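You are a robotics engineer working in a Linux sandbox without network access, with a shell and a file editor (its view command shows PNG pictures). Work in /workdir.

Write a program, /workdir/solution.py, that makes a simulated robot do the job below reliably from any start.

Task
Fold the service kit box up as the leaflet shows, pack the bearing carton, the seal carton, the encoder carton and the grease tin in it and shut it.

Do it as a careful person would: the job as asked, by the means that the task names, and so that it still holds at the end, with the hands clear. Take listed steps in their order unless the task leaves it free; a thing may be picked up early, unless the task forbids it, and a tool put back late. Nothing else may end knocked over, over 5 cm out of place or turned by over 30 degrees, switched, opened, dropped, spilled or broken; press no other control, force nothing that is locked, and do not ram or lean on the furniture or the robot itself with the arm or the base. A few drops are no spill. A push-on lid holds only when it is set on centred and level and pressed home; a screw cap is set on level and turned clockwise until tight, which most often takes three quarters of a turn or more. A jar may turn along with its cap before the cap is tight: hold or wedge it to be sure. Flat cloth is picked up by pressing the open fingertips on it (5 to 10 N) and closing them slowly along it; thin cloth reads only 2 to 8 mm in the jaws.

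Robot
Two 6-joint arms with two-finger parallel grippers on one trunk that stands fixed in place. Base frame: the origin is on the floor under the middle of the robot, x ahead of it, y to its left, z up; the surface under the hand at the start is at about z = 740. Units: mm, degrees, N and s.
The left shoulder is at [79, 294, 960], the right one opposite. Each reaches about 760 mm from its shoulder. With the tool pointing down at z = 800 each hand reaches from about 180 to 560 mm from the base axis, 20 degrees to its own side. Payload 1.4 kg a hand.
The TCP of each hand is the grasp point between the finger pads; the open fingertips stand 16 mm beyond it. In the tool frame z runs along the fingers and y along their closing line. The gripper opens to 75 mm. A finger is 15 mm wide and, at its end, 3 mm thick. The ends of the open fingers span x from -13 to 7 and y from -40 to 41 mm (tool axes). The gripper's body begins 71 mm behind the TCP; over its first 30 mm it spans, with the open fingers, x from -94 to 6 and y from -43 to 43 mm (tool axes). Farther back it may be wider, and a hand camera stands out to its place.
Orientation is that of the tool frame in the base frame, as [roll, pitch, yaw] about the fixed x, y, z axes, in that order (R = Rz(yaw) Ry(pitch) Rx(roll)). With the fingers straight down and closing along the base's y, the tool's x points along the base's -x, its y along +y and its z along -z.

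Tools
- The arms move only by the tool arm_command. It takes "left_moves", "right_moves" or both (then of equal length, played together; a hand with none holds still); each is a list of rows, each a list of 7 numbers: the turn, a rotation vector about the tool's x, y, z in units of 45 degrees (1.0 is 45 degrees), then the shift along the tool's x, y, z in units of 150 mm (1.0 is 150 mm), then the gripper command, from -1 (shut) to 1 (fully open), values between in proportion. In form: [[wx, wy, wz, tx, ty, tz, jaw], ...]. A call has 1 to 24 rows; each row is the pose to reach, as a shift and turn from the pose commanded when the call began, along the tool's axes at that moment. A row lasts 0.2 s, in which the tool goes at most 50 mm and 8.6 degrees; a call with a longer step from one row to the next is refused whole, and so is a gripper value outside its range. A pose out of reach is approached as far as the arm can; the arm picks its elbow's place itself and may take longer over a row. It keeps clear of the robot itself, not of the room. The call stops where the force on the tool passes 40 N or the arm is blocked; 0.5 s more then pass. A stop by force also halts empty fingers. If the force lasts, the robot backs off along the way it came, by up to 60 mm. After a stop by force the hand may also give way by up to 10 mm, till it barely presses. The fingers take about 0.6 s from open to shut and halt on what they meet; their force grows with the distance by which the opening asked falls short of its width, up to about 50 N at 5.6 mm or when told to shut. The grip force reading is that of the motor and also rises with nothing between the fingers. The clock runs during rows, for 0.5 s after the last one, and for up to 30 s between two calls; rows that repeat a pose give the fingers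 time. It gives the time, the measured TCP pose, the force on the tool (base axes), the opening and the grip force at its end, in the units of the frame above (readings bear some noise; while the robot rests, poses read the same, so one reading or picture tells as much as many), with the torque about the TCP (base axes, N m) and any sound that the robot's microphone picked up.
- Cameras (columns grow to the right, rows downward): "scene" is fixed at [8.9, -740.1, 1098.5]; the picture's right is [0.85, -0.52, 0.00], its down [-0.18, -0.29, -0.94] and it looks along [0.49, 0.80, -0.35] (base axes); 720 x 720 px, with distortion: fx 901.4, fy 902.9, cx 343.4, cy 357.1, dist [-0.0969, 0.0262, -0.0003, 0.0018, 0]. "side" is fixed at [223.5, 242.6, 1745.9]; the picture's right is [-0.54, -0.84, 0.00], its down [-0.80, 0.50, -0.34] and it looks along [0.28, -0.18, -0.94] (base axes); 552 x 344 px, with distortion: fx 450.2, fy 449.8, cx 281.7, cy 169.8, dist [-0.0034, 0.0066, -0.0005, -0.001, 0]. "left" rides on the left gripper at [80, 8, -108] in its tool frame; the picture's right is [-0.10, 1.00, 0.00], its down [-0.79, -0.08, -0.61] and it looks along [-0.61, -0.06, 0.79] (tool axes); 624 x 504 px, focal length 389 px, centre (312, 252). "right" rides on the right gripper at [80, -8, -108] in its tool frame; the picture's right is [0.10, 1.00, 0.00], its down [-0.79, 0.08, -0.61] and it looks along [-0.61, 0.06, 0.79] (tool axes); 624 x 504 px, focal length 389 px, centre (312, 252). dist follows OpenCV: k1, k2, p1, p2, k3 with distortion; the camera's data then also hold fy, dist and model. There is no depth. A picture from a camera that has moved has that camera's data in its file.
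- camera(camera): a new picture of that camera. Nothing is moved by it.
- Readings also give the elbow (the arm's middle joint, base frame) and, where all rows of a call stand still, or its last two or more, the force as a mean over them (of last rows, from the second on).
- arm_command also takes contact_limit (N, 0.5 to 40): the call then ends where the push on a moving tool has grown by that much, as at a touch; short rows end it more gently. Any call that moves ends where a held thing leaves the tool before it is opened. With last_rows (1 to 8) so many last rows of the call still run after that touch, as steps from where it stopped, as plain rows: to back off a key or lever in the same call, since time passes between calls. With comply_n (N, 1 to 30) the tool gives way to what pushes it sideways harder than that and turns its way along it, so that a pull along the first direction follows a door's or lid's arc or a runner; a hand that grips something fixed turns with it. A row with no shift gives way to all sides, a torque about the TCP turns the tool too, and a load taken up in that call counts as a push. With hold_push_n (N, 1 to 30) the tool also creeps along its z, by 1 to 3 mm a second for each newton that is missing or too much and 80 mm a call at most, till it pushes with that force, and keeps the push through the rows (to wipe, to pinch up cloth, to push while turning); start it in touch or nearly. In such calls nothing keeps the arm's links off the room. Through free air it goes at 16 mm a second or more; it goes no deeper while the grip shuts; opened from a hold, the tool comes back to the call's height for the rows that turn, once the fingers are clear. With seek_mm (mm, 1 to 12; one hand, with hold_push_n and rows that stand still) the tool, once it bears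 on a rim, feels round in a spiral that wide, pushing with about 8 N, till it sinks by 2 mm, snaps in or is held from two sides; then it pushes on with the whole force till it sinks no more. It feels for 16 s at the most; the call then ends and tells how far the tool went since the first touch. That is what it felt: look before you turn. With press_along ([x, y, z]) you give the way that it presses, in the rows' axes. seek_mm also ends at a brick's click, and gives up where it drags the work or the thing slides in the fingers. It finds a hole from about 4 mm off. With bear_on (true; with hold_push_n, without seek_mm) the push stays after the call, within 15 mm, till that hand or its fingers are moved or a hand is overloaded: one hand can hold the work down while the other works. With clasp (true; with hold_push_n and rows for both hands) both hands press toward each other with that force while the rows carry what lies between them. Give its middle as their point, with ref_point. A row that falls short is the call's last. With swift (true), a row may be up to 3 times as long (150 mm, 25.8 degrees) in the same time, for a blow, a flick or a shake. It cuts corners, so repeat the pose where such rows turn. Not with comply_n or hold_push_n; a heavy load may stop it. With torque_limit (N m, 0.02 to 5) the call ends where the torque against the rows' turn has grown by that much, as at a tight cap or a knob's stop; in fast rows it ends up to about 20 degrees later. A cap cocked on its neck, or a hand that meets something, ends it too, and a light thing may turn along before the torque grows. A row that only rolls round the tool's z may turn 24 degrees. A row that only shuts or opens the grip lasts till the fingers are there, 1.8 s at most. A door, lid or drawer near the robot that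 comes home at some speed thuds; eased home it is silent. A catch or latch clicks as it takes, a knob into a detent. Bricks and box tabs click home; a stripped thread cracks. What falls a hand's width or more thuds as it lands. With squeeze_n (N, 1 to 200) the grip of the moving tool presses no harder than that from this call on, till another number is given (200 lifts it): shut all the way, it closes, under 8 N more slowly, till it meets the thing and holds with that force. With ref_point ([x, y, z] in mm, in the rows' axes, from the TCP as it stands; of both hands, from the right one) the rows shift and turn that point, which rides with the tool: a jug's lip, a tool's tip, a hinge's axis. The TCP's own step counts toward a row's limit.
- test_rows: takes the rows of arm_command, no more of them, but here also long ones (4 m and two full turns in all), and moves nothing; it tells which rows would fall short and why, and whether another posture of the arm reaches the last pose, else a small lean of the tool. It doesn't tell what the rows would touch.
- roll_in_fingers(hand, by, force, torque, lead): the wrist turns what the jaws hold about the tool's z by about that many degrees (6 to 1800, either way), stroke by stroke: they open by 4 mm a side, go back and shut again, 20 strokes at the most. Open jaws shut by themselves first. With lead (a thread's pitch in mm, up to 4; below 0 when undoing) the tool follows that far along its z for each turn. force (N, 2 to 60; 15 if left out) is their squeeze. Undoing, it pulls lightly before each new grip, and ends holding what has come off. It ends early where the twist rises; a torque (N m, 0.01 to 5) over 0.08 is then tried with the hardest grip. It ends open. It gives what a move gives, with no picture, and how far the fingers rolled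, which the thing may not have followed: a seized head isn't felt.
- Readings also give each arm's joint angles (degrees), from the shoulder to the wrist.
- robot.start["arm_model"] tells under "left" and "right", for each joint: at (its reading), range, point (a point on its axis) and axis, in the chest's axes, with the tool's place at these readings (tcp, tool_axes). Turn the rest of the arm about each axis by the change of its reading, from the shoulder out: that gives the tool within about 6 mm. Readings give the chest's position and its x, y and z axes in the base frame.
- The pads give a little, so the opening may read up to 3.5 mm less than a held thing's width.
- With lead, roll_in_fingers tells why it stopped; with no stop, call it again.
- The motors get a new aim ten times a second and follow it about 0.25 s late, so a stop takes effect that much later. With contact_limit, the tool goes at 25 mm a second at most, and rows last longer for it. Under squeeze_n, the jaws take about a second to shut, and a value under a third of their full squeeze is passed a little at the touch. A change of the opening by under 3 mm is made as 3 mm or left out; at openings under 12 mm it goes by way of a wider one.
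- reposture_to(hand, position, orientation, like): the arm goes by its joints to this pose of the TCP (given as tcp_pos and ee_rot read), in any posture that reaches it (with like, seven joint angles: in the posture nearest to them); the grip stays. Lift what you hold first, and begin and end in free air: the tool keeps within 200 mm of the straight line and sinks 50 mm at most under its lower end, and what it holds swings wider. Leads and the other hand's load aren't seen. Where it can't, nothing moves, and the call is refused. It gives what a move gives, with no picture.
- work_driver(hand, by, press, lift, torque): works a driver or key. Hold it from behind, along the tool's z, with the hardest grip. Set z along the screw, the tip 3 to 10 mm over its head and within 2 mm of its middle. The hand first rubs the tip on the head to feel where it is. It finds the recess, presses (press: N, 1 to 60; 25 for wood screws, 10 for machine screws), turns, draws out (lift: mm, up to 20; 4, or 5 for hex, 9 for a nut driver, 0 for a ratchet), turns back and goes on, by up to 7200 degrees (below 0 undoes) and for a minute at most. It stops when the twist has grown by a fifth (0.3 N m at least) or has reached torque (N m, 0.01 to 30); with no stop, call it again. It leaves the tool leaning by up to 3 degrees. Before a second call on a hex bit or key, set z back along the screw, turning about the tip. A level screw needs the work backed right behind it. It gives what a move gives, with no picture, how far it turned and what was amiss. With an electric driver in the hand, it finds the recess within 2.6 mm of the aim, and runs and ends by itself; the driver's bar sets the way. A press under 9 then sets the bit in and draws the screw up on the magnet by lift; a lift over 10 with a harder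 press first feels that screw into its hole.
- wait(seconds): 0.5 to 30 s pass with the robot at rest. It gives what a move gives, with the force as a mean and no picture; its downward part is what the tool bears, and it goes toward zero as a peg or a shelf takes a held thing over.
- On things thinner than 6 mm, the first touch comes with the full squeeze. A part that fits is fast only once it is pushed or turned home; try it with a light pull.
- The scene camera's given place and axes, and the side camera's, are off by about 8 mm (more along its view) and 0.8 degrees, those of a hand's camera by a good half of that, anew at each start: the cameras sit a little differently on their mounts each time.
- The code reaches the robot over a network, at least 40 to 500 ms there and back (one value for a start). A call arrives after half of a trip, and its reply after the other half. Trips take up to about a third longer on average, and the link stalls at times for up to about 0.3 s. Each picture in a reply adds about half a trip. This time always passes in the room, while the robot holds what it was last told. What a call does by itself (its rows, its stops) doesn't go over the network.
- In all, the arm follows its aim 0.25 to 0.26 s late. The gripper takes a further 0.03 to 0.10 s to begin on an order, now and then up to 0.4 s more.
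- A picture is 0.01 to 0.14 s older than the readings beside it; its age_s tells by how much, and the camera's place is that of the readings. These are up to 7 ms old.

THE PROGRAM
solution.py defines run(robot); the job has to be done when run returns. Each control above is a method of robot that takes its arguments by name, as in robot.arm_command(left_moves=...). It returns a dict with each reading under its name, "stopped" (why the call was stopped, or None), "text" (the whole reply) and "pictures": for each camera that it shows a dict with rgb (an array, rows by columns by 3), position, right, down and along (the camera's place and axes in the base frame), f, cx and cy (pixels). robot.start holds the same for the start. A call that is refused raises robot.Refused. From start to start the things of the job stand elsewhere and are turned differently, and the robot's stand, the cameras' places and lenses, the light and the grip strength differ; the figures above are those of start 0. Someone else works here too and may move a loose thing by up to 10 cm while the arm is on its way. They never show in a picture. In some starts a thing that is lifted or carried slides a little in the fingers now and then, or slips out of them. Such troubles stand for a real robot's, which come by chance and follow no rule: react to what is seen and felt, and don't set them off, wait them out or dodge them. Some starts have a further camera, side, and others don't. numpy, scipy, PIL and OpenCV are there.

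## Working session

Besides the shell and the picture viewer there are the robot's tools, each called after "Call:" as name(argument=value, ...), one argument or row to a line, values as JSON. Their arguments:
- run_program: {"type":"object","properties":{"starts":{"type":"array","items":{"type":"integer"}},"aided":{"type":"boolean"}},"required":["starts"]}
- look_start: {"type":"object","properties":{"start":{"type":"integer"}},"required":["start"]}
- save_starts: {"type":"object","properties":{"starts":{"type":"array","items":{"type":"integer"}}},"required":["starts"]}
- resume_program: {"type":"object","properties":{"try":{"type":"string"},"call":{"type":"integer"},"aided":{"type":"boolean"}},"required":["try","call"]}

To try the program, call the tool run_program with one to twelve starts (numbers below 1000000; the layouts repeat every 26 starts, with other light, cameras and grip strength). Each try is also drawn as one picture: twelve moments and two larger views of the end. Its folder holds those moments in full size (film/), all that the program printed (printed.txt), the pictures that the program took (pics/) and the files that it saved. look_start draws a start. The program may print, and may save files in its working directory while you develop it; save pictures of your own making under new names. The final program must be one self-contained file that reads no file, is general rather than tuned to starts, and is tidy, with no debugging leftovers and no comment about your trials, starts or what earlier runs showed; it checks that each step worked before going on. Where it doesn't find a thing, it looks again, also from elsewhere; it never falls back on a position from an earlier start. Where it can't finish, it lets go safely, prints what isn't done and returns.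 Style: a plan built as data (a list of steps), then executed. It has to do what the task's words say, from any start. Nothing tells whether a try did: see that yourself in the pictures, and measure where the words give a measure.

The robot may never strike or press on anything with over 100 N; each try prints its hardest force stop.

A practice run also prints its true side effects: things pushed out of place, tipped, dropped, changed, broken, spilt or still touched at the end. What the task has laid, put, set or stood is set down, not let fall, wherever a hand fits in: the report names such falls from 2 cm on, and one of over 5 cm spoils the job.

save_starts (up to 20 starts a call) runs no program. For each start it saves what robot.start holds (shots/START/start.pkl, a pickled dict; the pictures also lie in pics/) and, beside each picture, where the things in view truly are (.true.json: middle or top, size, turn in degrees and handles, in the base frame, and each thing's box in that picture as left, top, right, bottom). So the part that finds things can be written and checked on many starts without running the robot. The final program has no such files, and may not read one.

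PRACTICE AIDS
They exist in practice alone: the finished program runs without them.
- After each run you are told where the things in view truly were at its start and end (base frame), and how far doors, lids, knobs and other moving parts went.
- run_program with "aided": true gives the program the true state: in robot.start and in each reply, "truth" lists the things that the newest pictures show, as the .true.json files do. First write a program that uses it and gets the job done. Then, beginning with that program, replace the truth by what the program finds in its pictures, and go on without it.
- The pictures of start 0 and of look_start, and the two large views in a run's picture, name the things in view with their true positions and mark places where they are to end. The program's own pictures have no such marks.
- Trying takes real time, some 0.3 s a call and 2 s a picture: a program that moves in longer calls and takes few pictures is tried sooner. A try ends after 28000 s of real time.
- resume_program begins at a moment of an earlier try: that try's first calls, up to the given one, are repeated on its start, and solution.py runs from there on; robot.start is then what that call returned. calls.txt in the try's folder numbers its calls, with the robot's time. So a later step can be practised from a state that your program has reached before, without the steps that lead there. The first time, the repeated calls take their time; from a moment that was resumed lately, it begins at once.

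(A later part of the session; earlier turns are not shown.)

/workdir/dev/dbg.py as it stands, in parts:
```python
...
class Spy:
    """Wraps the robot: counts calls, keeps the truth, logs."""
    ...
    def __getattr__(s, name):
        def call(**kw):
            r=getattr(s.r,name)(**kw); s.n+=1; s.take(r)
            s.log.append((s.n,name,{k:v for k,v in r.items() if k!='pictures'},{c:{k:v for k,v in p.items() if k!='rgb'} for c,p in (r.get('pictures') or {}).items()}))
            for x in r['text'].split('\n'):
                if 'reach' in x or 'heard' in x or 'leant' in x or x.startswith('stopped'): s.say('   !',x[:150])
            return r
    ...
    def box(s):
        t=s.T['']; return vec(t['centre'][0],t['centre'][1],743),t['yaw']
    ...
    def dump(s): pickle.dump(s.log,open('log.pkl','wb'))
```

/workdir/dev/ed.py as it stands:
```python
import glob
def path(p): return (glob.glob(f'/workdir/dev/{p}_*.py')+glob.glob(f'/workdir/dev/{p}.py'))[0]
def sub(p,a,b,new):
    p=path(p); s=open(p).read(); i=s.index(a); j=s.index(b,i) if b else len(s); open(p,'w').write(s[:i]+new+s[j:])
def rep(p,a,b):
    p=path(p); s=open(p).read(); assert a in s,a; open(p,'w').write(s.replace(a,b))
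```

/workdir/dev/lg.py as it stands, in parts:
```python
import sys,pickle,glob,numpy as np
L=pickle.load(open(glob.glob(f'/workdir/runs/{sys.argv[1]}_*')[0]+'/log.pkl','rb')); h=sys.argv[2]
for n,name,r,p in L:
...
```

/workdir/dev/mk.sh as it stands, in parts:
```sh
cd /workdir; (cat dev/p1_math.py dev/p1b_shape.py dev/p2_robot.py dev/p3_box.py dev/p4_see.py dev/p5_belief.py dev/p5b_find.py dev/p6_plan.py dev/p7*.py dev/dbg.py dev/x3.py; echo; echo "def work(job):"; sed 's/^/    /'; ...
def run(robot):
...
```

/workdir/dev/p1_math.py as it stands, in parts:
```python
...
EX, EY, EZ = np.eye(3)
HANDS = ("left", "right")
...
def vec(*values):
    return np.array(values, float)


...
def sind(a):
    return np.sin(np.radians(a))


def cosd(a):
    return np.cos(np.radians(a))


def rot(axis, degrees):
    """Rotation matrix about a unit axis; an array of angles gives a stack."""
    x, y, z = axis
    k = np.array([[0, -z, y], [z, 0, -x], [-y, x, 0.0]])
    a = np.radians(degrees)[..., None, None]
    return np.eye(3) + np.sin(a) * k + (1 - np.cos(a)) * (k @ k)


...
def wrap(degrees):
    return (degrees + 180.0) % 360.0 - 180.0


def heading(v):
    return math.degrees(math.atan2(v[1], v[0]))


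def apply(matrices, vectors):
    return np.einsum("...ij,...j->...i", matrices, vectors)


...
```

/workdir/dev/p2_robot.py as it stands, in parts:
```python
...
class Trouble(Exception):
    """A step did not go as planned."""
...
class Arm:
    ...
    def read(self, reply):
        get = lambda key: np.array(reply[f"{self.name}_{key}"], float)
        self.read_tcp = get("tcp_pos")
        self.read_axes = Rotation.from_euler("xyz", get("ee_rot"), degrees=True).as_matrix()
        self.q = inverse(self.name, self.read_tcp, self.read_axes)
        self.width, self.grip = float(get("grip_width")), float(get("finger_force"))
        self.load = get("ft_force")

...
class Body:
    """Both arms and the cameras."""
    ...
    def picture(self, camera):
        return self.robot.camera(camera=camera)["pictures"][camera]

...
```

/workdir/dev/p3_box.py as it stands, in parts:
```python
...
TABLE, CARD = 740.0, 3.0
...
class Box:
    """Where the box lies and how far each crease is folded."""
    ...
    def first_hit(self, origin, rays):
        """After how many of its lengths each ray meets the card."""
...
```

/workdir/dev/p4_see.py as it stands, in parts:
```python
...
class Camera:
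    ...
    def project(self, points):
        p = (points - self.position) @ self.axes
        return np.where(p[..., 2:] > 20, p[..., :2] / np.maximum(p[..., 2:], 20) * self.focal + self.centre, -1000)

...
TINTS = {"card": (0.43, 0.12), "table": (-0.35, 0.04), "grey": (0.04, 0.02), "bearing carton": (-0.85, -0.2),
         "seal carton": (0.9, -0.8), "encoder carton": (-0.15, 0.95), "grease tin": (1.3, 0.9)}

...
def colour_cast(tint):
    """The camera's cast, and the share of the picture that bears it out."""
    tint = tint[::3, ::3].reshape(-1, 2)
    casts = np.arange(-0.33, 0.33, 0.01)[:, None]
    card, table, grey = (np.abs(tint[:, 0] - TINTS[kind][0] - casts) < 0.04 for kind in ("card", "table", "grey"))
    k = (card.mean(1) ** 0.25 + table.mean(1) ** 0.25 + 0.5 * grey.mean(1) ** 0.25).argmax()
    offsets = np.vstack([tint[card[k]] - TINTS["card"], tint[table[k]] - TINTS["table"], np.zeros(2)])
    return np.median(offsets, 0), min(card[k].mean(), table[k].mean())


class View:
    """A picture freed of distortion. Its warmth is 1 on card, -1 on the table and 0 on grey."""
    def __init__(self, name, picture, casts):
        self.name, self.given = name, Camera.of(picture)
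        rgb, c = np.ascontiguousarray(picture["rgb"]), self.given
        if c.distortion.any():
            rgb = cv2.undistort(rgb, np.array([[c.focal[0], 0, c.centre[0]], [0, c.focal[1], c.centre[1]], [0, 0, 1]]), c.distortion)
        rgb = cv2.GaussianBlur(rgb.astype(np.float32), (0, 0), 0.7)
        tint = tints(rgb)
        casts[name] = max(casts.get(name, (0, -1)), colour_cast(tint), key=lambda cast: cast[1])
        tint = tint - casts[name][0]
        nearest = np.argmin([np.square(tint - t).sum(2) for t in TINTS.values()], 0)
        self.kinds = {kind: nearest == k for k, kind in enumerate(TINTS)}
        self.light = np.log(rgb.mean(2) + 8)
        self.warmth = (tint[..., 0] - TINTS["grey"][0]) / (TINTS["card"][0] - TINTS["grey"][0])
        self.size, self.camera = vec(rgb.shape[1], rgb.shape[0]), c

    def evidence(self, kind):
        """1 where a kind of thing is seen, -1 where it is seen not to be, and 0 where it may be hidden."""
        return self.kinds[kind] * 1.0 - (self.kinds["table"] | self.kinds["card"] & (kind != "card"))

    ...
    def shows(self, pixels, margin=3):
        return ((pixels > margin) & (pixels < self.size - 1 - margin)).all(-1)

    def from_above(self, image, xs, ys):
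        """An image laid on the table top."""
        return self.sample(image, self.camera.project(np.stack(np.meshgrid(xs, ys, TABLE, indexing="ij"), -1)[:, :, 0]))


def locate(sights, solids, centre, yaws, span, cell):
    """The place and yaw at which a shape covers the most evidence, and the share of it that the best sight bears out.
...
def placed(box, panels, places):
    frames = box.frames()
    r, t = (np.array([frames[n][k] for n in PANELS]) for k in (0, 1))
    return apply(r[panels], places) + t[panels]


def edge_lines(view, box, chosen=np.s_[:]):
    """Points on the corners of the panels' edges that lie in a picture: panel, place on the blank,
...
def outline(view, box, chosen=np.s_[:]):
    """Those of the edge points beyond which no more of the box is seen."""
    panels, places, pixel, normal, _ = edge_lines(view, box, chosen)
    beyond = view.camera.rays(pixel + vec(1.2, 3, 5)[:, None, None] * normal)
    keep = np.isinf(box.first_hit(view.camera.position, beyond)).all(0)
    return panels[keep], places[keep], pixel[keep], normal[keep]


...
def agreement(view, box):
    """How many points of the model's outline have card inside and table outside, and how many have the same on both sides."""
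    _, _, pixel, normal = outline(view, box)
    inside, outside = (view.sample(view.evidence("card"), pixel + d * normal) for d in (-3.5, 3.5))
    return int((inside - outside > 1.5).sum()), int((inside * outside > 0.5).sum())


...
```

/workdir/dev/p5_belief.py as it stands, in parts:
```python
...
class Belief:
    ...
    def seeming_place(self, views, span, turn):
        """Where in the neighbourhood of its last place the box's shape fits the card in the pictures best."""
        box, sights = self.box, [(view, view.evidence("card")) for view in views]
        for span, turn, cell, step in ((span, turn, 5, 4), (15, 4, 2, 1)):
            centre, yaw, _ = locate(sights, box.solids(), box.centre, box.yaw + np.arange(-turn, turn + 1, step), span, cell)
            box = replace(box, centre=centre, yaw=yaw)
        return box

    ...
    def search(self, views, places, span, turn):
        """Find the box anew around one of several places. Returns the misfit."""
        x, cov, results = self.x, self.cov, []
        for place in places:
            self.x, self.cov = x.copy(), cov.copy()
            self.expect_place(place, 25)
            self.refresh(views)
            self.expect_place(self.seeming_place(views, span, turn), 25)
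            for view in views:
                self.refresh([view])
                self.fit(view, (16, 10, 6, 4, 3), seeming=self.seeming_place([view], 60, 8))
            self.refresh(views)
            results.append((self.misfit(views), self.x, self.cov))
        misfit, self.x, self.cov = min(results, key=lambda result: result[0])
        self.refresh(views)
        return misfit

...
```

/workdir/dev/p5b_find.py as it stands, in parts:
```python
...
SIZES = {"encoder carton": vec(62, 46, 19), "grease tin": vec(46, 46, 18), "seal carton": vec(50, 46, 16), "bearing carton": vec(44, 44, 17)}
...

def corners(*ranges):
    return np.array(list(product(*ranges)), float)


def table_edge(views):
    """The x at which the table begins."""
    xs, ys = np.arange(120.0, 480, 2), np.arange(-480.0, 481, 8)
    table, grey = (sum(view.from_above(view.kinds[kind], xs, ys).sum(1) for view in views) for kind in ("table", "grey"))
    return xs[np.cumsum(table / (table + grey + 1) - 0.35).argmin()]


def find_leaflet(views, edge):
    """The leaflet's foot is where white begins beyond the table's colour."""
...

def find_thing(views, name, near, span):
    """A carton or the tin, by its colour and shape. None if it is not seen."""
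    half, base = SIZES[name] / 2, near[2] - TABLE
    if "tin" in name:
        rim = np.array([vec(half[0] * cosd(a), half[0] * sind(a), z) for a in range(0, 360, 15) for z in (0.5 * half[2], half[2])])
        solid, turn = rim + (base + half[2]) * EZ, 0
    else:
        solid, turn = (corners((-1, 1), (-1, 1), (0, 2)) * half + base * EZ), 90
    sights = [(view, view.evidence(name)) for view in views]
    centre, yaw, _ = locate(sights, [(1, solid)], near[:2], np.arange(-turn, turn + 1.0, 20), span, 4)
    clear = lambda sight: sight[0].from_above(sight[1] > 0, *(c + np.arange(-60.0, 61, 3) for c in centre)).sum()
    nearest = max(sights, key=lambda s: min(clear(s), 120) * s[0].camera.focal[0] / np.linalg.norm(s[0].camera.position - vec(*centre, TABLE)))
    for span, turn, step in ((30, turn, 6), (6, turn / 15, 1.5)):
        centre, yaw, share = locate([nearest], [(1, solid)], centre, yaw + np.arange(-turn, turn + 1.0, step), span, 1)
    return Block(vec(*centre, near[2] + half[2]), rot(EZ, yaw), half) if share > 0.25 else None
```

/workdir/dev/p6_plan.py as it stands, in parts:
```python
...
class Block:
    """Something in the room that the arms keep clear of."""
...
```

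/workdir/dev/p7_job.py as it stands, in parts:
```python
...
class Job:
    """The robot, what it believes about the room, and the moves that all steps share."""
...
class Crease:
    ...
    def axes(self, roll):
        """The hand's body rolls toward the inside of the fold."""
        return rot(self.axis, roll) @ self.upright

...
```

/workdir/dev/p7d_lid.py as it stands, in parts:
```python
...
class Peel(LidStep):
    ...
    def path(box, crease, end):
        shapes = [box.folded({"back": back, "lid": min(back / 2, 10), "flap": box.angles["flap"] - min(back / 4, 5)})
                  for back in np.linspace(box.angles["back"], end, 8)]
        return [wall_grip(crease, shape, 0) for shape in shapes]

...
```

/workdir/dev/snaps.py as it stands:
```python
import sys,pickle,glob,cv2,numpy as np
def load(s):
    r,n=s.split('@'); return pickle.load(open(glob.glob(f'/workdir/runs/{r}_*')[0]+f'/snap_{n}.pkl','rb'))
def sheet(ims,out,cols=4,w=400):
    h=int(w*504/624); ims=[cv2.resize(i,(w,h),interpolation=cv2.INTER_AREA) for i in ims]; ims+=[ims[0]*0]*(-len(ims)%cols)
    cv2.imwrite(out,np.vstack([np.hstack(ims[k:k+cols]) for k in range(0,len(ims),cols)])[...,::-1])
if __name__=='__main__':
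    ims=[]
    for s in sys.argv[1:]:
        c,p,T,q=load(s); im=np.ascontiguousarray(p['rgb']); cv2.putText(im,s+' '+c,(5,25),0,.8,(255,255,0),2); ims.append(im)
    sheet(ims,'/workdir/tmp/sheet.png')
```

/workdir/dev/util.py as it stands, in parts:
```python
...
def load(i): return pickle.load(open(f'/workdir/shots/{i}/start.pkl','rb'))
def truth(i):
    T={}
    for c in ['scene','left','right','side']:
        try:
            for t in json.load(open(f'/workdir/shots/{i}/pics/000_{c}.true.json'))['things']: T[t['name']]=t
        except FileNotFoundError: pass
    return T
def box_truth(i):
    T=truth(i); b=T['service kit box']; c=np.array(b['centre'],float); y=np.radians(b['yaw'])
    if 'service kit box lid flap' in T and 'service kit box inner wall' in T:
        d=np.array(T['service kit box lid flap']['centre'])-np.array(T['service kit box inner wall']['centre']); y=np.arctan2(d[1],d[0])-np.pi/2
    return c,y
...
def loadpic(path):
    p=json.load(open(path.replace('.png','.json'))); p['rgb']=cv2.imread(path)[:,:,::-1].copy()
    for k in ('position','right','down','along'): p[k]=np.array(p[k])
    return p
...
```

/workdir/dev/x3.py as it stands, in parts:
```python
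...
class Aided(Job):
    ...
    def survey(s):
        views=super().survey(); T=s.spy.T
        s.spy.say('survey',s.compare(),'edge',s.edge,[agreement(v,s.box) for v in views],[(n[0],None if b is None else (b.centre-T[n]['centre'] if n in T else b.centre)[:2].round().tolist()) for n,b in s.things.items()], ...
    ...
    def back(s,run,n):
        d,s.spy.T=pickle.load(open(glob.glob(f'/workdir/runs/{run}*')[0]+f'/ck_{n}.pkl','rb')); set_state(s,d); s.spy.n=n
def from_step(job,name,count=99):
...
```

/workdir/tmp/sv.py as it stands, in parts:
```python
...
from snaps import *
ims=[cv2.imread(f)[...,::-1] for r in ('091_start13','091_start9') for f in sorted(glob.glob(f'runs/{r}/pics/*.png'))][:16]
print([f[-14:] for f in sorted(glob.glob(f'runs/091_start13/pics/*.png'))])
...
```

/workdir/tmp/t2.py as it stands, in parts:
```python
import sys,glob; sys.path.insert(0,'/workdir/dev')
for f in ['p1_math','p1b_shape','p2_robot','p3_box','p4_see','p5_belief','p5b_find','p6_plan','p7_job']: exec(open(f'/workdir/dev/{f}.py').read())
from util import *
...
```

View /workdir/tmp/sheet.png

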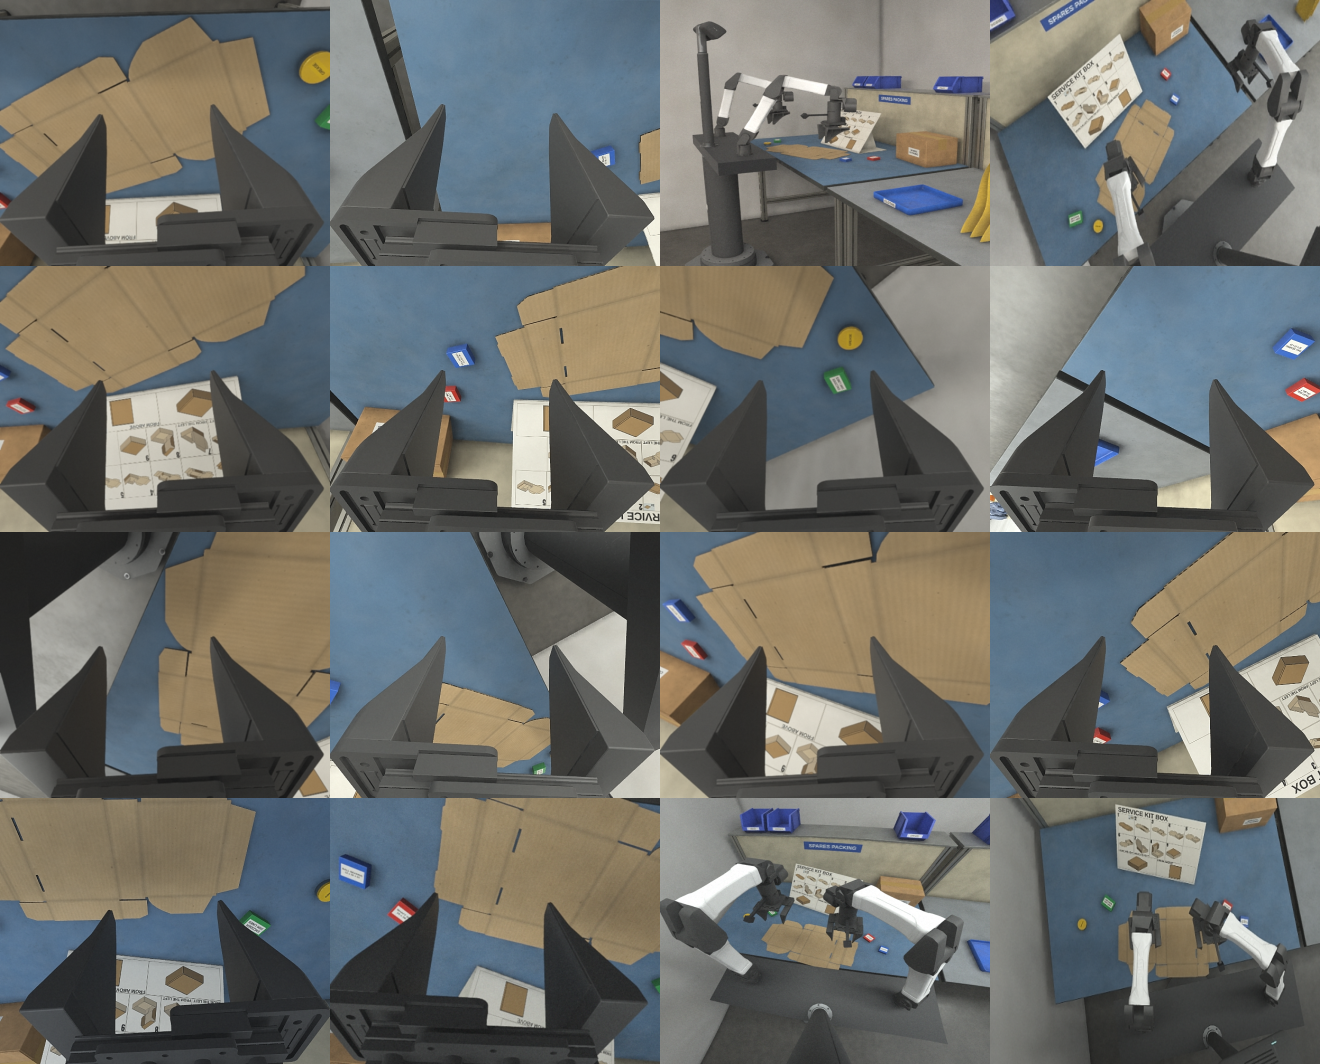

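```bash
cd /workdir; cat > dev/replay.py <<'EOF'
"""Offline replay of a try's pictures."""
import sys,glob,pickle,os,time,cv2,numpy as np
sys.path.insert(0,'/workdir/dev')
for f in ['p1_math','p1b_shape','p2_robot','p3_box','p4_see','p5_belief','p5b_find','p6_plan']+sorted(os.path.basename(p)[:-3] for p in glob.glob('/workdir/dev/p7*.py'))+['dbg','x3']: exec(compile(open(f'/workdir/dev/{f}.py').read(),f,'exec'))
import util
np.set_printoptions(precision=1,suppress=True,linewidth=190)
class Replay:
    Refused=ValueError
    def __init__(s,run):
        s.dir=glob.glob(f'/workdir/runs/{run}')[0]; s.log={e[0]:e for e in pickle.load(open(s.dir+'/log.pkl','rb'))}; s.n=min(s.log)-1
        files=sorted((f for f in glob.glob(s.dir+'/pics/*.png') if not os.path.basename(f).startswith('000_')),key=lambda f:int(os.path.basename(f).split('_')[0]))
        cams=[n for n,e in s.log.items() if e[1]=='camera']; s.files=dict(zip(cams[::-1],files[::-1]))
        i=int(s.dir.split('start')[1].split('_')[0]); s.start=util.load(i%26); s.start['truth']=list(util.truth(i%26).values())
        for c in list(s.start['pictures']):
            if os.path.exists(f'{s.dir}/pics/000_{c}.png'): s.start['pictures'][c]=util.loadpic(f'{s.dir}/pics/000_{c}.png')
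    def pic(s,n):
        c,p=next(iter(s.log[n][3].items())); assert c in s.files[n]; return c,dict(p,rgb=cv2.imread(s.files[n])[...,::-1].copy())
    def arm_command(s,**k): s.n+=1; return s.log[s.n][2]
    def camera(s,camera):
        n=s.n+1
        if n in s.log and s.log[n][1]=='camera' and camera in s.log[n][3]: s.n=n
        else:
            n=[m for m in s.files if camera in s.log[m][3] and abs(m-s.n)<=4 and all(s.log[j][1]=='camera' for j in range(min(m,s.n),max(m,s.n)+1))]
            if not n: raise Trouble('no such picture: '+camera)
            n=n[0]
        return dict(s.log[n][2],pictures=dict([s.pic(n)]))
    def job(s):
        os.chdir('/workdir/tmp'); spy=Spy(s); j=Job(spy); j.spy=spy; return j
def overlay(v,box,colour=(255,0,255),im=None):
    if im is None: im=picture_of(v)
    panels,places,pixel,normal,_=edge_lines(v,box); ok=box.first_hit(v.camera.position,placed(box,panels,places)-v.camera.position)>.99
    for p in pixel[ok]: cv2.circle(im,tuple((p*8).astype(int)),7,colour,-1,cv2.LINE_AA,3)
    return im
_init=View.__init__
def _keep(s,name,picture,casts): _init(s,name,picture,casts); s.raw=picture['rgb']
View.__init__=_keep
def picture_of(v):
    c=v.given; im=np.ascontiguousarray(v.raw).copy()
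    return cv2.undistort(im,np.array([[c.focal[0],0,c.centre[0]],[0,c.focal[1],c.centre[1]],[0,0,1]]),c.distortion) if c.distortion.any() else im
def crop(v,box,im,size=(624,504)):
    if v.name in HANDS: return im
    p=v.camera.project(box.outline()); c=(p.min(0)+p.max(0))/2; z=min(size/(np.ptp(p,axis=0)+30)); return cv2.warpAffine(im,np.array([[z,0,size[0]/2-z*c[0]],[0,z,size[1]/2-z*c[1]]]),size)
from snaps import sheet
EOF
cat > tmp/t3.py <<'EOF'
exec(open('/workdir/dev/replay.py').read())
ims=[]
for run,k in (('091_start13',0),('091_start3',3),('091_start9',2),('091_start21',6)):
    j=Replay(run).job(); views=j.survey(); T=j.spy.T
    print(run,[v.name[:2] for v in views],[agreement(v,j.box) for v in views],j.belief.casts)
    print([(n[0],None if b is None else (b.centre-T[n]['centre'] if n in T else b.centre)[:2].round().tolist()) for n,b in j.things.items()])
    ims.append(crop(views[k],j.box,overlay(views[k],j.box)))
sheet(ims,'/workdir/tmp/sheet.png',2,600)
EOF
python3 tmp/t3.py
```

```text
091_start13 ['sc', 'ri', 'le', 'si', 'le', 'ri', 'le', 'ri', 'le', 'ri', 'le', 'ri'] [(0, 184), (23, 0), (279, 8), (458, 0), (206, 2), (150, 2), (95, 1), (0, 0), (177, 4), (115, 0), (180, 1), (173, 0)] {'scene': (array([-0.3, -0.1]), np.float64(0.008107638888888888)), 'right': (array([-0.,  0.]), np.float64(0.21763392857142858)), 'left': (array([-0.,  0.]), np.float64(0.2670558608058608)), 'side': (array([-0.,  0.]), np.float64(0.03520793950850662))}
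[('l', [826.0, 133.0]), ('e', [-16.0, -4.0]), ('g', [-14.0, -2.0]), ('s', [-8.0, 1.0]), ('b', [-10.0, -3.0])]
091_start3 ['sc', 'ri', 'le', 'si', 'le', 'ri', 'le', 'ri', 'le', 'ri', 'le', 'ri'] [(315, 0), (131, 1), (203, 4), (0, 105), (75, 20), (137, 0), (21, 1), (76, 0), (154, 1), (182, 0), (132, 0), (129, 0)] {'scene': (array([ 0., -0.]), np.float64(0.0484375)), 'right': (array([-0.,  0.]), np.float64(0.2651385073260073)), 'left': (array([0., 0.]), np.float64(0.2326007326007326)), 'side': (array([-0.4, -0.1]), np.float64(0.014792060491493383))}
[('l', [756.0, 10.0]), ('e', [5.0, -1.0]), ('g', [4.0, -6.0]), ('s', [1.0, 0.0]), ('b', None)]
091_start9 ['sc', 'ri', 'le', 'si', 'le', 'ri', 'le', 'ri', 'le', 'ri', 'le', 'ri'] [(405, 0), (128, 0), (75, 30), (271, 0), (110, 1), (4, 2), (87, 1), (0, 0), (103, 8), (249, 3), (97, 2), (89, 0)] {'scene': (array([-0.,  0.]), np.float64(0.031892361111111114)), 'right': (array([-0.1,  0. ]), np.float64(0.23468978937728938)), 'left': (array([-0.1, -0. ]), np.float64(0.2608173076923077)), 'side': (array([-0.,  0.]), np.float64(0.039792060491493385))}
[('l', [735.0, 111.0]), ('e', [-15.0, -4.0]), ('g', [-18.0, -12.0]), ('s', [-9.0, -2.0]), ('b', None)]
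091_start21 ['sc', 'ri', 'le', 'si', 'le', 'ri', 'le', 'ri', 'le', 'ri', 'le', 'ri'] [(274, 0), (218, 8), (131, 1), (471, 0), (109, 0), (128, 1), (1, 20), (94, 0), (155, 1), (130, 1), (170, 0), (146, 0)] {'scene': (array([-0., -0.]), np.float64(0.06788194444444444)), 'right': (array([-0., -0.]), np.float64(0.2103937728937729)), 'left': (array([ 0.2, -0.1]), np.float64(0.26585393772893773)), 'side': (array([ 0., -0.]), np.float64(0.034546313799621926))}
[('l', [869.0, -67.0]), ('e', [-10.0, 8.0]), ('g', [-11.0, 6.0]), ('s', [-5.0, 6.0]), ('b', [-5.0, 7.0])]
```

View /workdir/tmp/sheet.png

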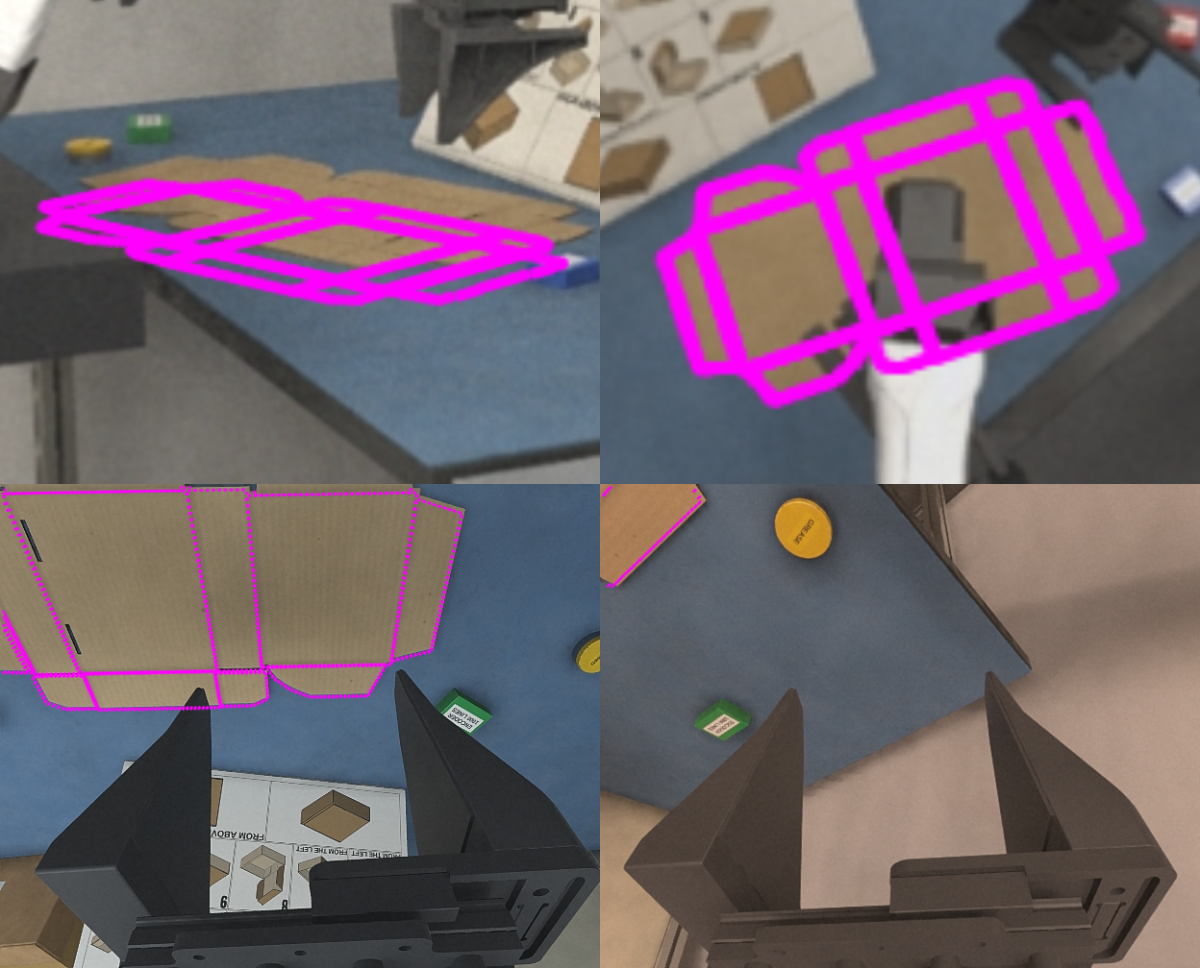

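```bash
cd /workdir/dev; python3 - <<'EOF'
from ed import *
rep('p4','''    """The camera's cast, and the share of the picture that bears it out."""
    tint = tint[::3, ::3].reshape(-1, 2)
''','''    """The camera's cast, and the share of the given tints that bears it out."""
''')
rep('p4','''        casts[name] = max(casts.get(name, (0, -1)), colour_cast(tint), key=lambda cast: cast[1])
''','''        self.size, self.camera = vec(rgb.shape[1], rgb.shape[0]), c
        middle = c.project(corners(range(340, 600, 4), range(-420, 421, 4), [TABLE]))
        probes = tint[::3, ::3].reshape(-1, 2) if name in HANDS else tint[tuple(middle[self.shows(middle)].T[::-1].astype(int))]
        casts[name] = max(casts.get(name, (0, -1)), colour_cast(probes), key=lambda cast: cast[1])
''')
rep('p4','''        self.size, self.camera = vec(rgb.shape[1], rgb.shape[0]), c

    def evidence''','''
    def evidence''')
sub('p5b','def corners','def table_edge','')
rep('p1','def apply(','''def corners(*ranges):
    return np.array(list(product(*ranges)), float)


def apply(''')
sub('p5b','def find_thing','','''def find_thing(views, name, near, span):
    """A carton or the tin, by its colour and shape, on the level of `near`. None if it is not seen."""
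    half, round_ = SIZES[name] / 2, "tin" in name
    rim = [(cosd(a), sind(a), z) for a in range(0, 360, 15) for z in (1.5, 2)]
    solid = (rim if round_ else corners((-1, 1), (-1, 1), (0, 2))) * half + (near[2] - TABLE) * EZ
    around = lambda yaw, turn, step: yaw + np.arange(-turn, turn + 1.0, step) if not round_ else [0.0]
    sights = [(view, view.evidence(name)) for view in views]
    centre, _, _ = locate(sights, [(-0.3, solid * (2, 2, 1)), (1, solid)], near[:2], around(0, 90, 30), span, 4)
    best, found = 0.0, None
    for view, evidence in sights:
        if view.from_above(evidence > 0, *(c + np.arange(-50.0, 51, 4) for c in centre)).sum() > 25:
            place, yaw, _ = locate([(view, evidence)], [(1, solid)], centre, around(0, 90, 6), 36, 2)
            place, yaw, share = locate([(view, evidence)], [(1, solid)], place, around(yaw, 6, 1.5), 5, 0.7)
            sharpness = view.camera.focal[0] / np.linalg.norm(view.camera.position - vec(*place, TABLE))
            if share > 0.25 and share ** 2 * sharpness > best:
                best, found = share ** 2 * sharpness, Block(vec(*place, near[2] + half[2]), rot(EZ, yaw), half)
    return found
''')
rep('p5','self.seeming_place([view], 60, 8)','self.seeming_place([view], 110, 8)')
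EOF
cd ..; sed -i "s/,j.belief.casts)/,j.box.centre-T[''][\"centre\"][:2])/" tmp/t3.py; time python3 tmp/t3.py
cat > tmp/t1.py <<'EOF'
exec(open('/workdir/dev/replay.py').read())
class R: pass
rooms={}
for i in range(int(sys.argv[1]),26,2):
    r=R(); r.start=s=util.load(i); T=util.truth(i); t0=time.time()
    b=Belief(Body(r)); views=[b.view(n,s['pictures'][n]) for n in ('scene','left','right')]
    m=b.search(views,[Box(vec(430,0),yaw) for yaw in (0,180)],260,88)
    c,y=util.box_truth(i); t1=time.time(); d=b.box.centre-c[:2]
    edge=table_edge(views); L=find_leaflet(views,edge); out=[]
    for n in SIZES:
        th=find_thing(views,n,vec(480,0,TABLE),640)
        out.append('none' if th is None else '%3.0f,%3.0f,%2.0f'%(*((th.centre-T[n]['centre'])[:2]-d),wrap(4*(heading(th.axes[:,0])-T[n]['yaw']))/4*('tin' not in n)))
    print(i,d,'%.1f m%.2f'%(wrap(b.box.yaw-np.degrees(y)),m),'edge',edge,'|','|'.join(out),'t %.0f %.0f'%(t1-t0,time.time()-t1))
    rooms[i]=(edge-d[0],{'leaflet':(L.centre-vec(*d,0),L.axes,L.half)})
pickle.dump(rooms,open(f'/workdir/tmp/rooms{sys.argv[1]}.pkl','wb'))
EOF
export OMP_NUM_THREADS=1; python3 tmp/t1.py 0 > tmp/o0 & python3 tmp/t1.py 1 > tmp/o1; wait; sort -n tmp/o0 tmp/o1; python3 -c "
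import pickle; pickle.dump({**pickle.load(open('tmp/rooms0.pkl','rb')),**pickle.load(open('tmp/rooms1.pkl','rb'))},open('tmp/rooms.pkl','wb'))"
```

```text
091_start13 ['sc', 'ri', 'le', 'si', 'le', 'ri', 'le', 'ri', 'le', 'ri', 'le', 'ri'] [(263, 12), (36, 0), (283, 8), (458, 0), (206, 2), (146, 3), (93, 1), (0, 0), (177, 4), (114, 0), (181, 1), (173, 0)] [-10.4  -1.4]
[('l', [826.0, 133.0]), ('e', [-14.0, -5.0]), ('g', [-12.0, -3.0]), ('s', [-15.0, -6.0]), ('b', [-13.0, -5.0])]
091_start3 ['sc', 'ri', 'le', 'si', 'le', 'ri', 'le', 'ri', 'le', 'ri', 'le', 'ri'] [(315, 0), (131, 1), (201, 5), (471, 2), (75, 22), (137, 0), (21, 1), (76, 0), (152, 1), (182, 0), (132, 0), (129, 0)] [ 1.3 -0. ]
[('l', [754.0, 10.0]), ('e', [4.0, -1.0]), ('g', [3.0, -5.0]), ('s', [1.0, 1.0]), ('b', None)]
091_start9 ['sc', 'ri', 'le', 'si', 'le', 'ri', 'le', 'ri', 'le', 'ri', 'le', 'ri'] [(404, 0), (128, 0), (75, 30), (270, 0), (110, 1), (4, 2), (87, 1), (0, 0), (103, 8), (249, 3), (97, 2), (89, 0)] [-9.9 -3.9]
[('l', [735.0, 111.0]), ('e', [-13.0, -4.0]), ('g', None), ('s', [-9.0, -2.0]), ('b', None)]
091_start21 ['sc', 'ri', 'le', 'si', 'le', 'ri', 'le', 'ri', 'le', 'ri', 'le', 'ri'] [(274, 0), (219, 8), (131, 1), (473, 0), (108, 0), (128, 1), (1, 20), (94, 0), (155, 1), (130, 1), (170, 0), (146, 0)] [-5.8  6.3]
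[('l', [869.0, -67.0]), ('e', [-10.0, 8.0]), ('g', [-11.0, 6.0]), ('s', [-5.0, 6.0]), ('b', [-6.0, 7.0])]
0 [-1.6 -1.7] 0.1 m0.00 edge 298.0 |   1, -2, 0| -4,  0,-0|  0, -1, 2| -0, -1,-4 t 6 2
1 [-4.1  5.3] 0.2 m0.00 edge 196.0 |  -1, -1,-2| -3,  2, 0|  2,  0, 2|  2,  0,-2 t 6 2
2 [ 9.2 -5. ] -0.5 m0.00 edge 310.0 |   4,  0,10| -1, -2, 0| -4, -1,-2|none t 7 2
3 [10.6 -3.5] -1.0 m0.00 edge 212.0 |   3, -6,-6|none| -3,  1, 1|none t 7 2
4 [-3.4  0.8] 0.2 m0.00 edge 248.0 |  -1, -2, 2| -1, -2,-0|  1,  2,-4|  1,  0, 7 t 6 2
5 [ 1.  -0.6] 0.0 m0.00 edge 252.0 |   1, -1, 1|  0, -0,-0| -1,  1, 2| -1,  1,-1 t 6 2
6 [-3.4 -3. ] -0.6 m0.00 edge 198.0 |   1, -2, 0|  0, -1,-0|  0, -1,-2| -2, -0, 3 t 7 2
7 [ 1.3 -3.2] -0.2 m0.00 edge 252.0 |   2, -2,-2|  2, -3,-0| -2, -2,-4| -2, -0, 4 t 7 2
8 [-5.8  6.5] 0.5 m0.00 edge 246.0 |  -5, -1,-2| -8,  3,-0|  2,  0, 2|  2,  1, 2 t 7 2
9 [-6.6 -2.4] 0.5 m0.00 edge 192.0 |  -6, -1,-1|none|  3,  1, 0|  4,  0,-2 t 6 2
10 [-0.7 -1.1] -0.7 m0.00 edge 250.0 |   2,  1, 8| -4,  1, 0|  0, -1,-4| -2, -0,-4 t 6 2
11 [-7.5 -6.6] 0.6 m0.00 edge 244.0 |  -1,  4,-5| -3, -9, 0| -0,  1, 3|  1, -0, 0 t 7 2
12 [ 5.3 -0.6] -0.5 m0.00 edge 208.0 |   2, -1,-2|none| -2,  1, 2| -2,  1,-4 t 6 3
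13 [ 3.8 -6.4] -1.0 m0.02 edge 302.0 |   3, -1, 0|  4, -2, 0| -4,  2,-18|  1,  2, 2 t 7 3
14 [ 5.7 -0. ] -0.2 m0.00 edge 306.0 |  -0, -3, 0| -3, -4, 0| -2, -0,-4| -0,  0,-1 t 6 2
15 [3.4 4.4] 0.5 m0.01 edge 352.0 |  -2, -1,-2| -6, -2, 0|  3, -0, 2| -1, -1,-3 t 7 2
16 [-4.4 -1.1] 0.4 m0.00 edge 246.0 |  -1, -4, 0| -4, -1,-0|  2,  0,-0|  2,  0, 2 t 7 2
17 [-5.   0.3] 0.1 m0.00 edge 200.0 |  -2, -3,-2|none|  1,  1, 2|  2, -0, 0 t 7 2
18 [-2.7  3.2] 0.3 m0.00 edge 250.0 |  -2,  1,-6|  2, -1, 0|  1,  1,-0|  2,  1, 1 t 7 2
19 [ 0.6 -8. ] 0.0 m0.00 edge 250.0 |   1,  1,-6|  1, -1,-0| -0, -1, 3| -1, -1,-4 t 7 2
20 [ 4.9 -2.5] -0.3 m0.00 edge 304.0 |   3,  1,-11| -0, -3,-0| -1,  1,-4| -2, -2, 2 t 7 2
21 [-1.6  4.5] 0.1 m0.00 edge 346.0 |  -4, -6,-8| -2,  1,-0| -1,  0, 2| -2,  0, 2 t 7 2
22 [-1.  -7.2] -0.5 m0.00 edge 200.0 |  -3,  2,-5| -3, -1, 0|  0,  0, 2| -1,  1,-3 t 6 2
23 [-1.3 -2. ] 0.1 m0.00 edge 248.0 |  -1,  3, 6| -0, -3,-0| -1, -2,-0|none t 6 2
24 [2.7 2.1] -0.4 m0.00 edge 252.0 |   4, -2,-4| -0, -2, 0| -5, -0,-3|none t 6 2
25 [-6.  -3.3] -0.0 m0.00 edge 296.0 |  -1, -4, 8| -3, -1, 0| -0, -0, 3|  1,  0,-1 t 6 2
real	1m13.259s
user	1m18.640s
sys	0m1.519s
```

```bash
cd /workdir; cat > tmp/t4.py <<'EOF'
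exec(open('/workdir/dev/replay.py').read())
class R: pass
ims=[]
_l=locate
def locate(*a):
    r=_l(*a)
    if DBG: print('    ',[s[0].name for s in a[0]],r[0],r[1],'%.2f'%r[2])
    return r
for i,n in ((2,'bearing carton'),(23,'bearing carton'),(12,'grease tin'),(17,'grease tin')):
    DBG=0; r=R(); r.start=s=util.load(i); T=util.truth(i)
    b=Belief(Body(r)); views=[b.view(n,s['pictures'][n]) for n in ('scene','left','right')]
    c,y=util.box_truth(i); b.search(views,[Box(c[:2],np.degrees(y))],20,4); DBG=1
    print(i,n,T[n]['centre']); find_thing(views,n,vec(480,0,TABLE),640)
    for v in views:
        p=v.camera.project(np.array(T[n]['centre'],float))
        if v.shows(p):
            im=picture_of(v); e=np.dstack([(v.evidence(n)*127+128).astype(np.uint8)]*3); M=np.array([[4,0,200-4*p[0]],[0,4,160-4*p[1]]])
            ims+=[cv2.warpAffine(x,M,(400,320)) for x in (im,e)]
sheet(ims,'/workdir/tmp/sheet.png',4,300)
EOF
python3 tmp/t4.py
```

```text
2 bearing carton [428.0, -493.0, 748.0]
     ['scene', 'left', 'right'] [ 628. -396.] -30.0 0.25
23 bearing carton [413.0, -463.0, 748.0]
     ['scene', 'left', 'right'] [ 708. -240.] -90.0 0.18
12 grease tin [294.0, 548.0, 749.0]
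     ['scene', 'left', 'right'] [528. 372.] 0.0 0.21
17 grease tin [265.0, 311.0, 749.0]
     ['scene', 'left', 'right'] [ 432. -456.] 0.0 0.27
```

View /workdir/tmp/sheet.png

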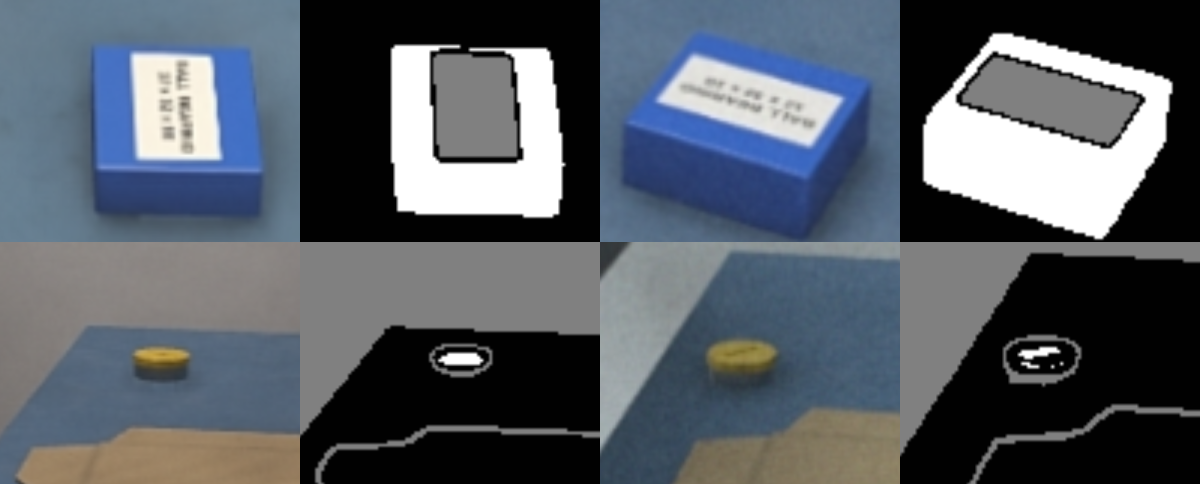

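```bash
cd /workdir/dev; python3 - <<'EOF'
from ed import *
rep('p4','"grease tin": (1.3, 0.9)','"grease tin": (0.95, 0.65)')
rep('p4','''        return self.kinds[kind] * 1.0 - (self.kinds["table"] | self.kinds["card"] & (kind != "card"))''','''        return self.kinds[kind] * 1.0 - (self.kinds["table"] if kind == "card" else ~self.kinds["grey"] & ~self.kinds[kind])''')
sub('p5b','    sights = [(view, view.evidence(name)) for view in views]','            place, yaw, _ =','''    sights = [(view, view.kinds[name]) for view in views]
    centre, _, _ = locate(sights, [(-0.3, solid * (2, 2, 1)), (1, solid)], near[:2], around(0, 90, 30), span, 4)
    best, found = 0.0, None
    for view in views:
        evidence = view.evidence(name)
        if view.from_above(evidence > 0, *(c + np.arange(-50.0, 51, 4) for c in centre)).sum() > 25:
''')
EOF
cd ..; export OMP_NUM_THREADS=1; python3 tmp/t1.py 0 > tmp/o0 & python3 tmp/t1.py 1 > tmp/o1; wait; sort -n tmp/o0 tmp/o1 | cut -d'|' -f2- | paste - - ; python3 tmp/t3.py | grep "^\["
```

```text
   1, -2, 0| -4, -5,-0|  0, -1, 2| -0, -1,-4 t 7 2	  -1, -1,-2| -2,  1, 0|  2,  0, 2|  2,  0,-2 t 7 2
   4,  0,10|  1, -4, 0| -4, -1,-2| -4,  1,-1 t 7 2	   3, -6,-6|  8, -9,-0| -3,  1, 1| -3,  1, 1 t 7 2
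  -1, -2, 2| -2, -1,-0|  1,  2,-4|  1,  0, 7 t 6 2	   1, -1, 1|  1, -2,-0| -1,  1, 2| -1,  1,-1 t 7 2
   1, -2, 0|  0, -2,-0|  0, -1,-2| -2, -0, 3 t 7 2	   2, -2,-2|  0, -3,-0| -2, -2,-4| -2, -0, 4 t 7 2
  -5, -1,-2| -7,  2,-0|  2,  0, 2|  2,  1, 0 t 6 2	  -6, -1,-1| -9, -3, 0|  3,  1, 0|  4,  0,-2 t 6 2
   2,  1, 8| -2,  2, 0|  0, -1,-4| -2, -0,-4 t 7 2	  -1,  4,-5| -2, -5, 0| -0,  1, 3|  1, -0, 0 t 7 2
   2, -1,-4|  1,-10, 0| -2,  1, 2| -2,  1,-4 t 7 3	   3, -1, 0|  4, -2, 0| -4,  2,-18|  1,  2, 2 t 7 3
  -0, -3, 0| -1, -3, 0| -2, -0,-4| -0,  0,-1 t 7 2	  -2, -1,-2| -6, -3, 0|  3, -0, 2| -1, -1,-3 t 7 2
  -1, -4, 0| -3, -4,-0|  2,  0,-0|  2,  0, 2 t 7 2	  -2, -3,-2|  4, -8,-0|  1,  1, 2|  2, -0, 0 t 7 2
  -2,  2,-6|  1, -1, 0|  1,  1,-0|  2,  1, 1 t 7 2	   1,  1,-6|  0, -1,-0| -0, -1, 3| -1, -1,-4 t 7 3
   3,  1,-11|  0, -3,-0| -1,  1,-4| -2, -2, 2 t 7 2	  -4, -6,-8| -1,  0,-0| -1,  0, 2| -1,  0, 2 t 7 2
  -3,  2,-5| -3, -2, 0|  0,  0, 2| -1,  1,-3 t 7 2	  -1,  3, 6| -1, -2,-0| -1, -2,-0| -1, -2, 4 t 7 2
   4, -2,-4|  1, -2, 0| -5, -0,-3| -6, -2,-4 t 8 2	  -1, -4, 7| -2, -1, 0| -0, -0, 3|  1,  0,-1 t 7 2
[('l', [826.0, 133.0]), ('e', [-14.0, -5.0]), ('g', [-13.0, -4.0]), ('s', [-15.0, -6.0]), ('b', [-13.0, -5.0])]
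[('l', [754.0, 10.0]), ('e', [4.0, -1.0]), ('g', [2.0, -5.0]), ('s', [1.0, 1.0]), ('b', [-0.0, 0.0])]
[('l', [735.0, 111.0]), ('e', [-13.0, -4.0]), ('g', [-18.0, -9.0]), ('s', [-9.0, -2.0]), ('b', [-11.0, -5.0])]
[('l', [869.0, -67.0]), ('e', [-10.0, 8.0]), ('g', [-9.0, 6.0]), ('s', [-5.0, 6.0]), ('b', [-6.0, 7.0])]
```

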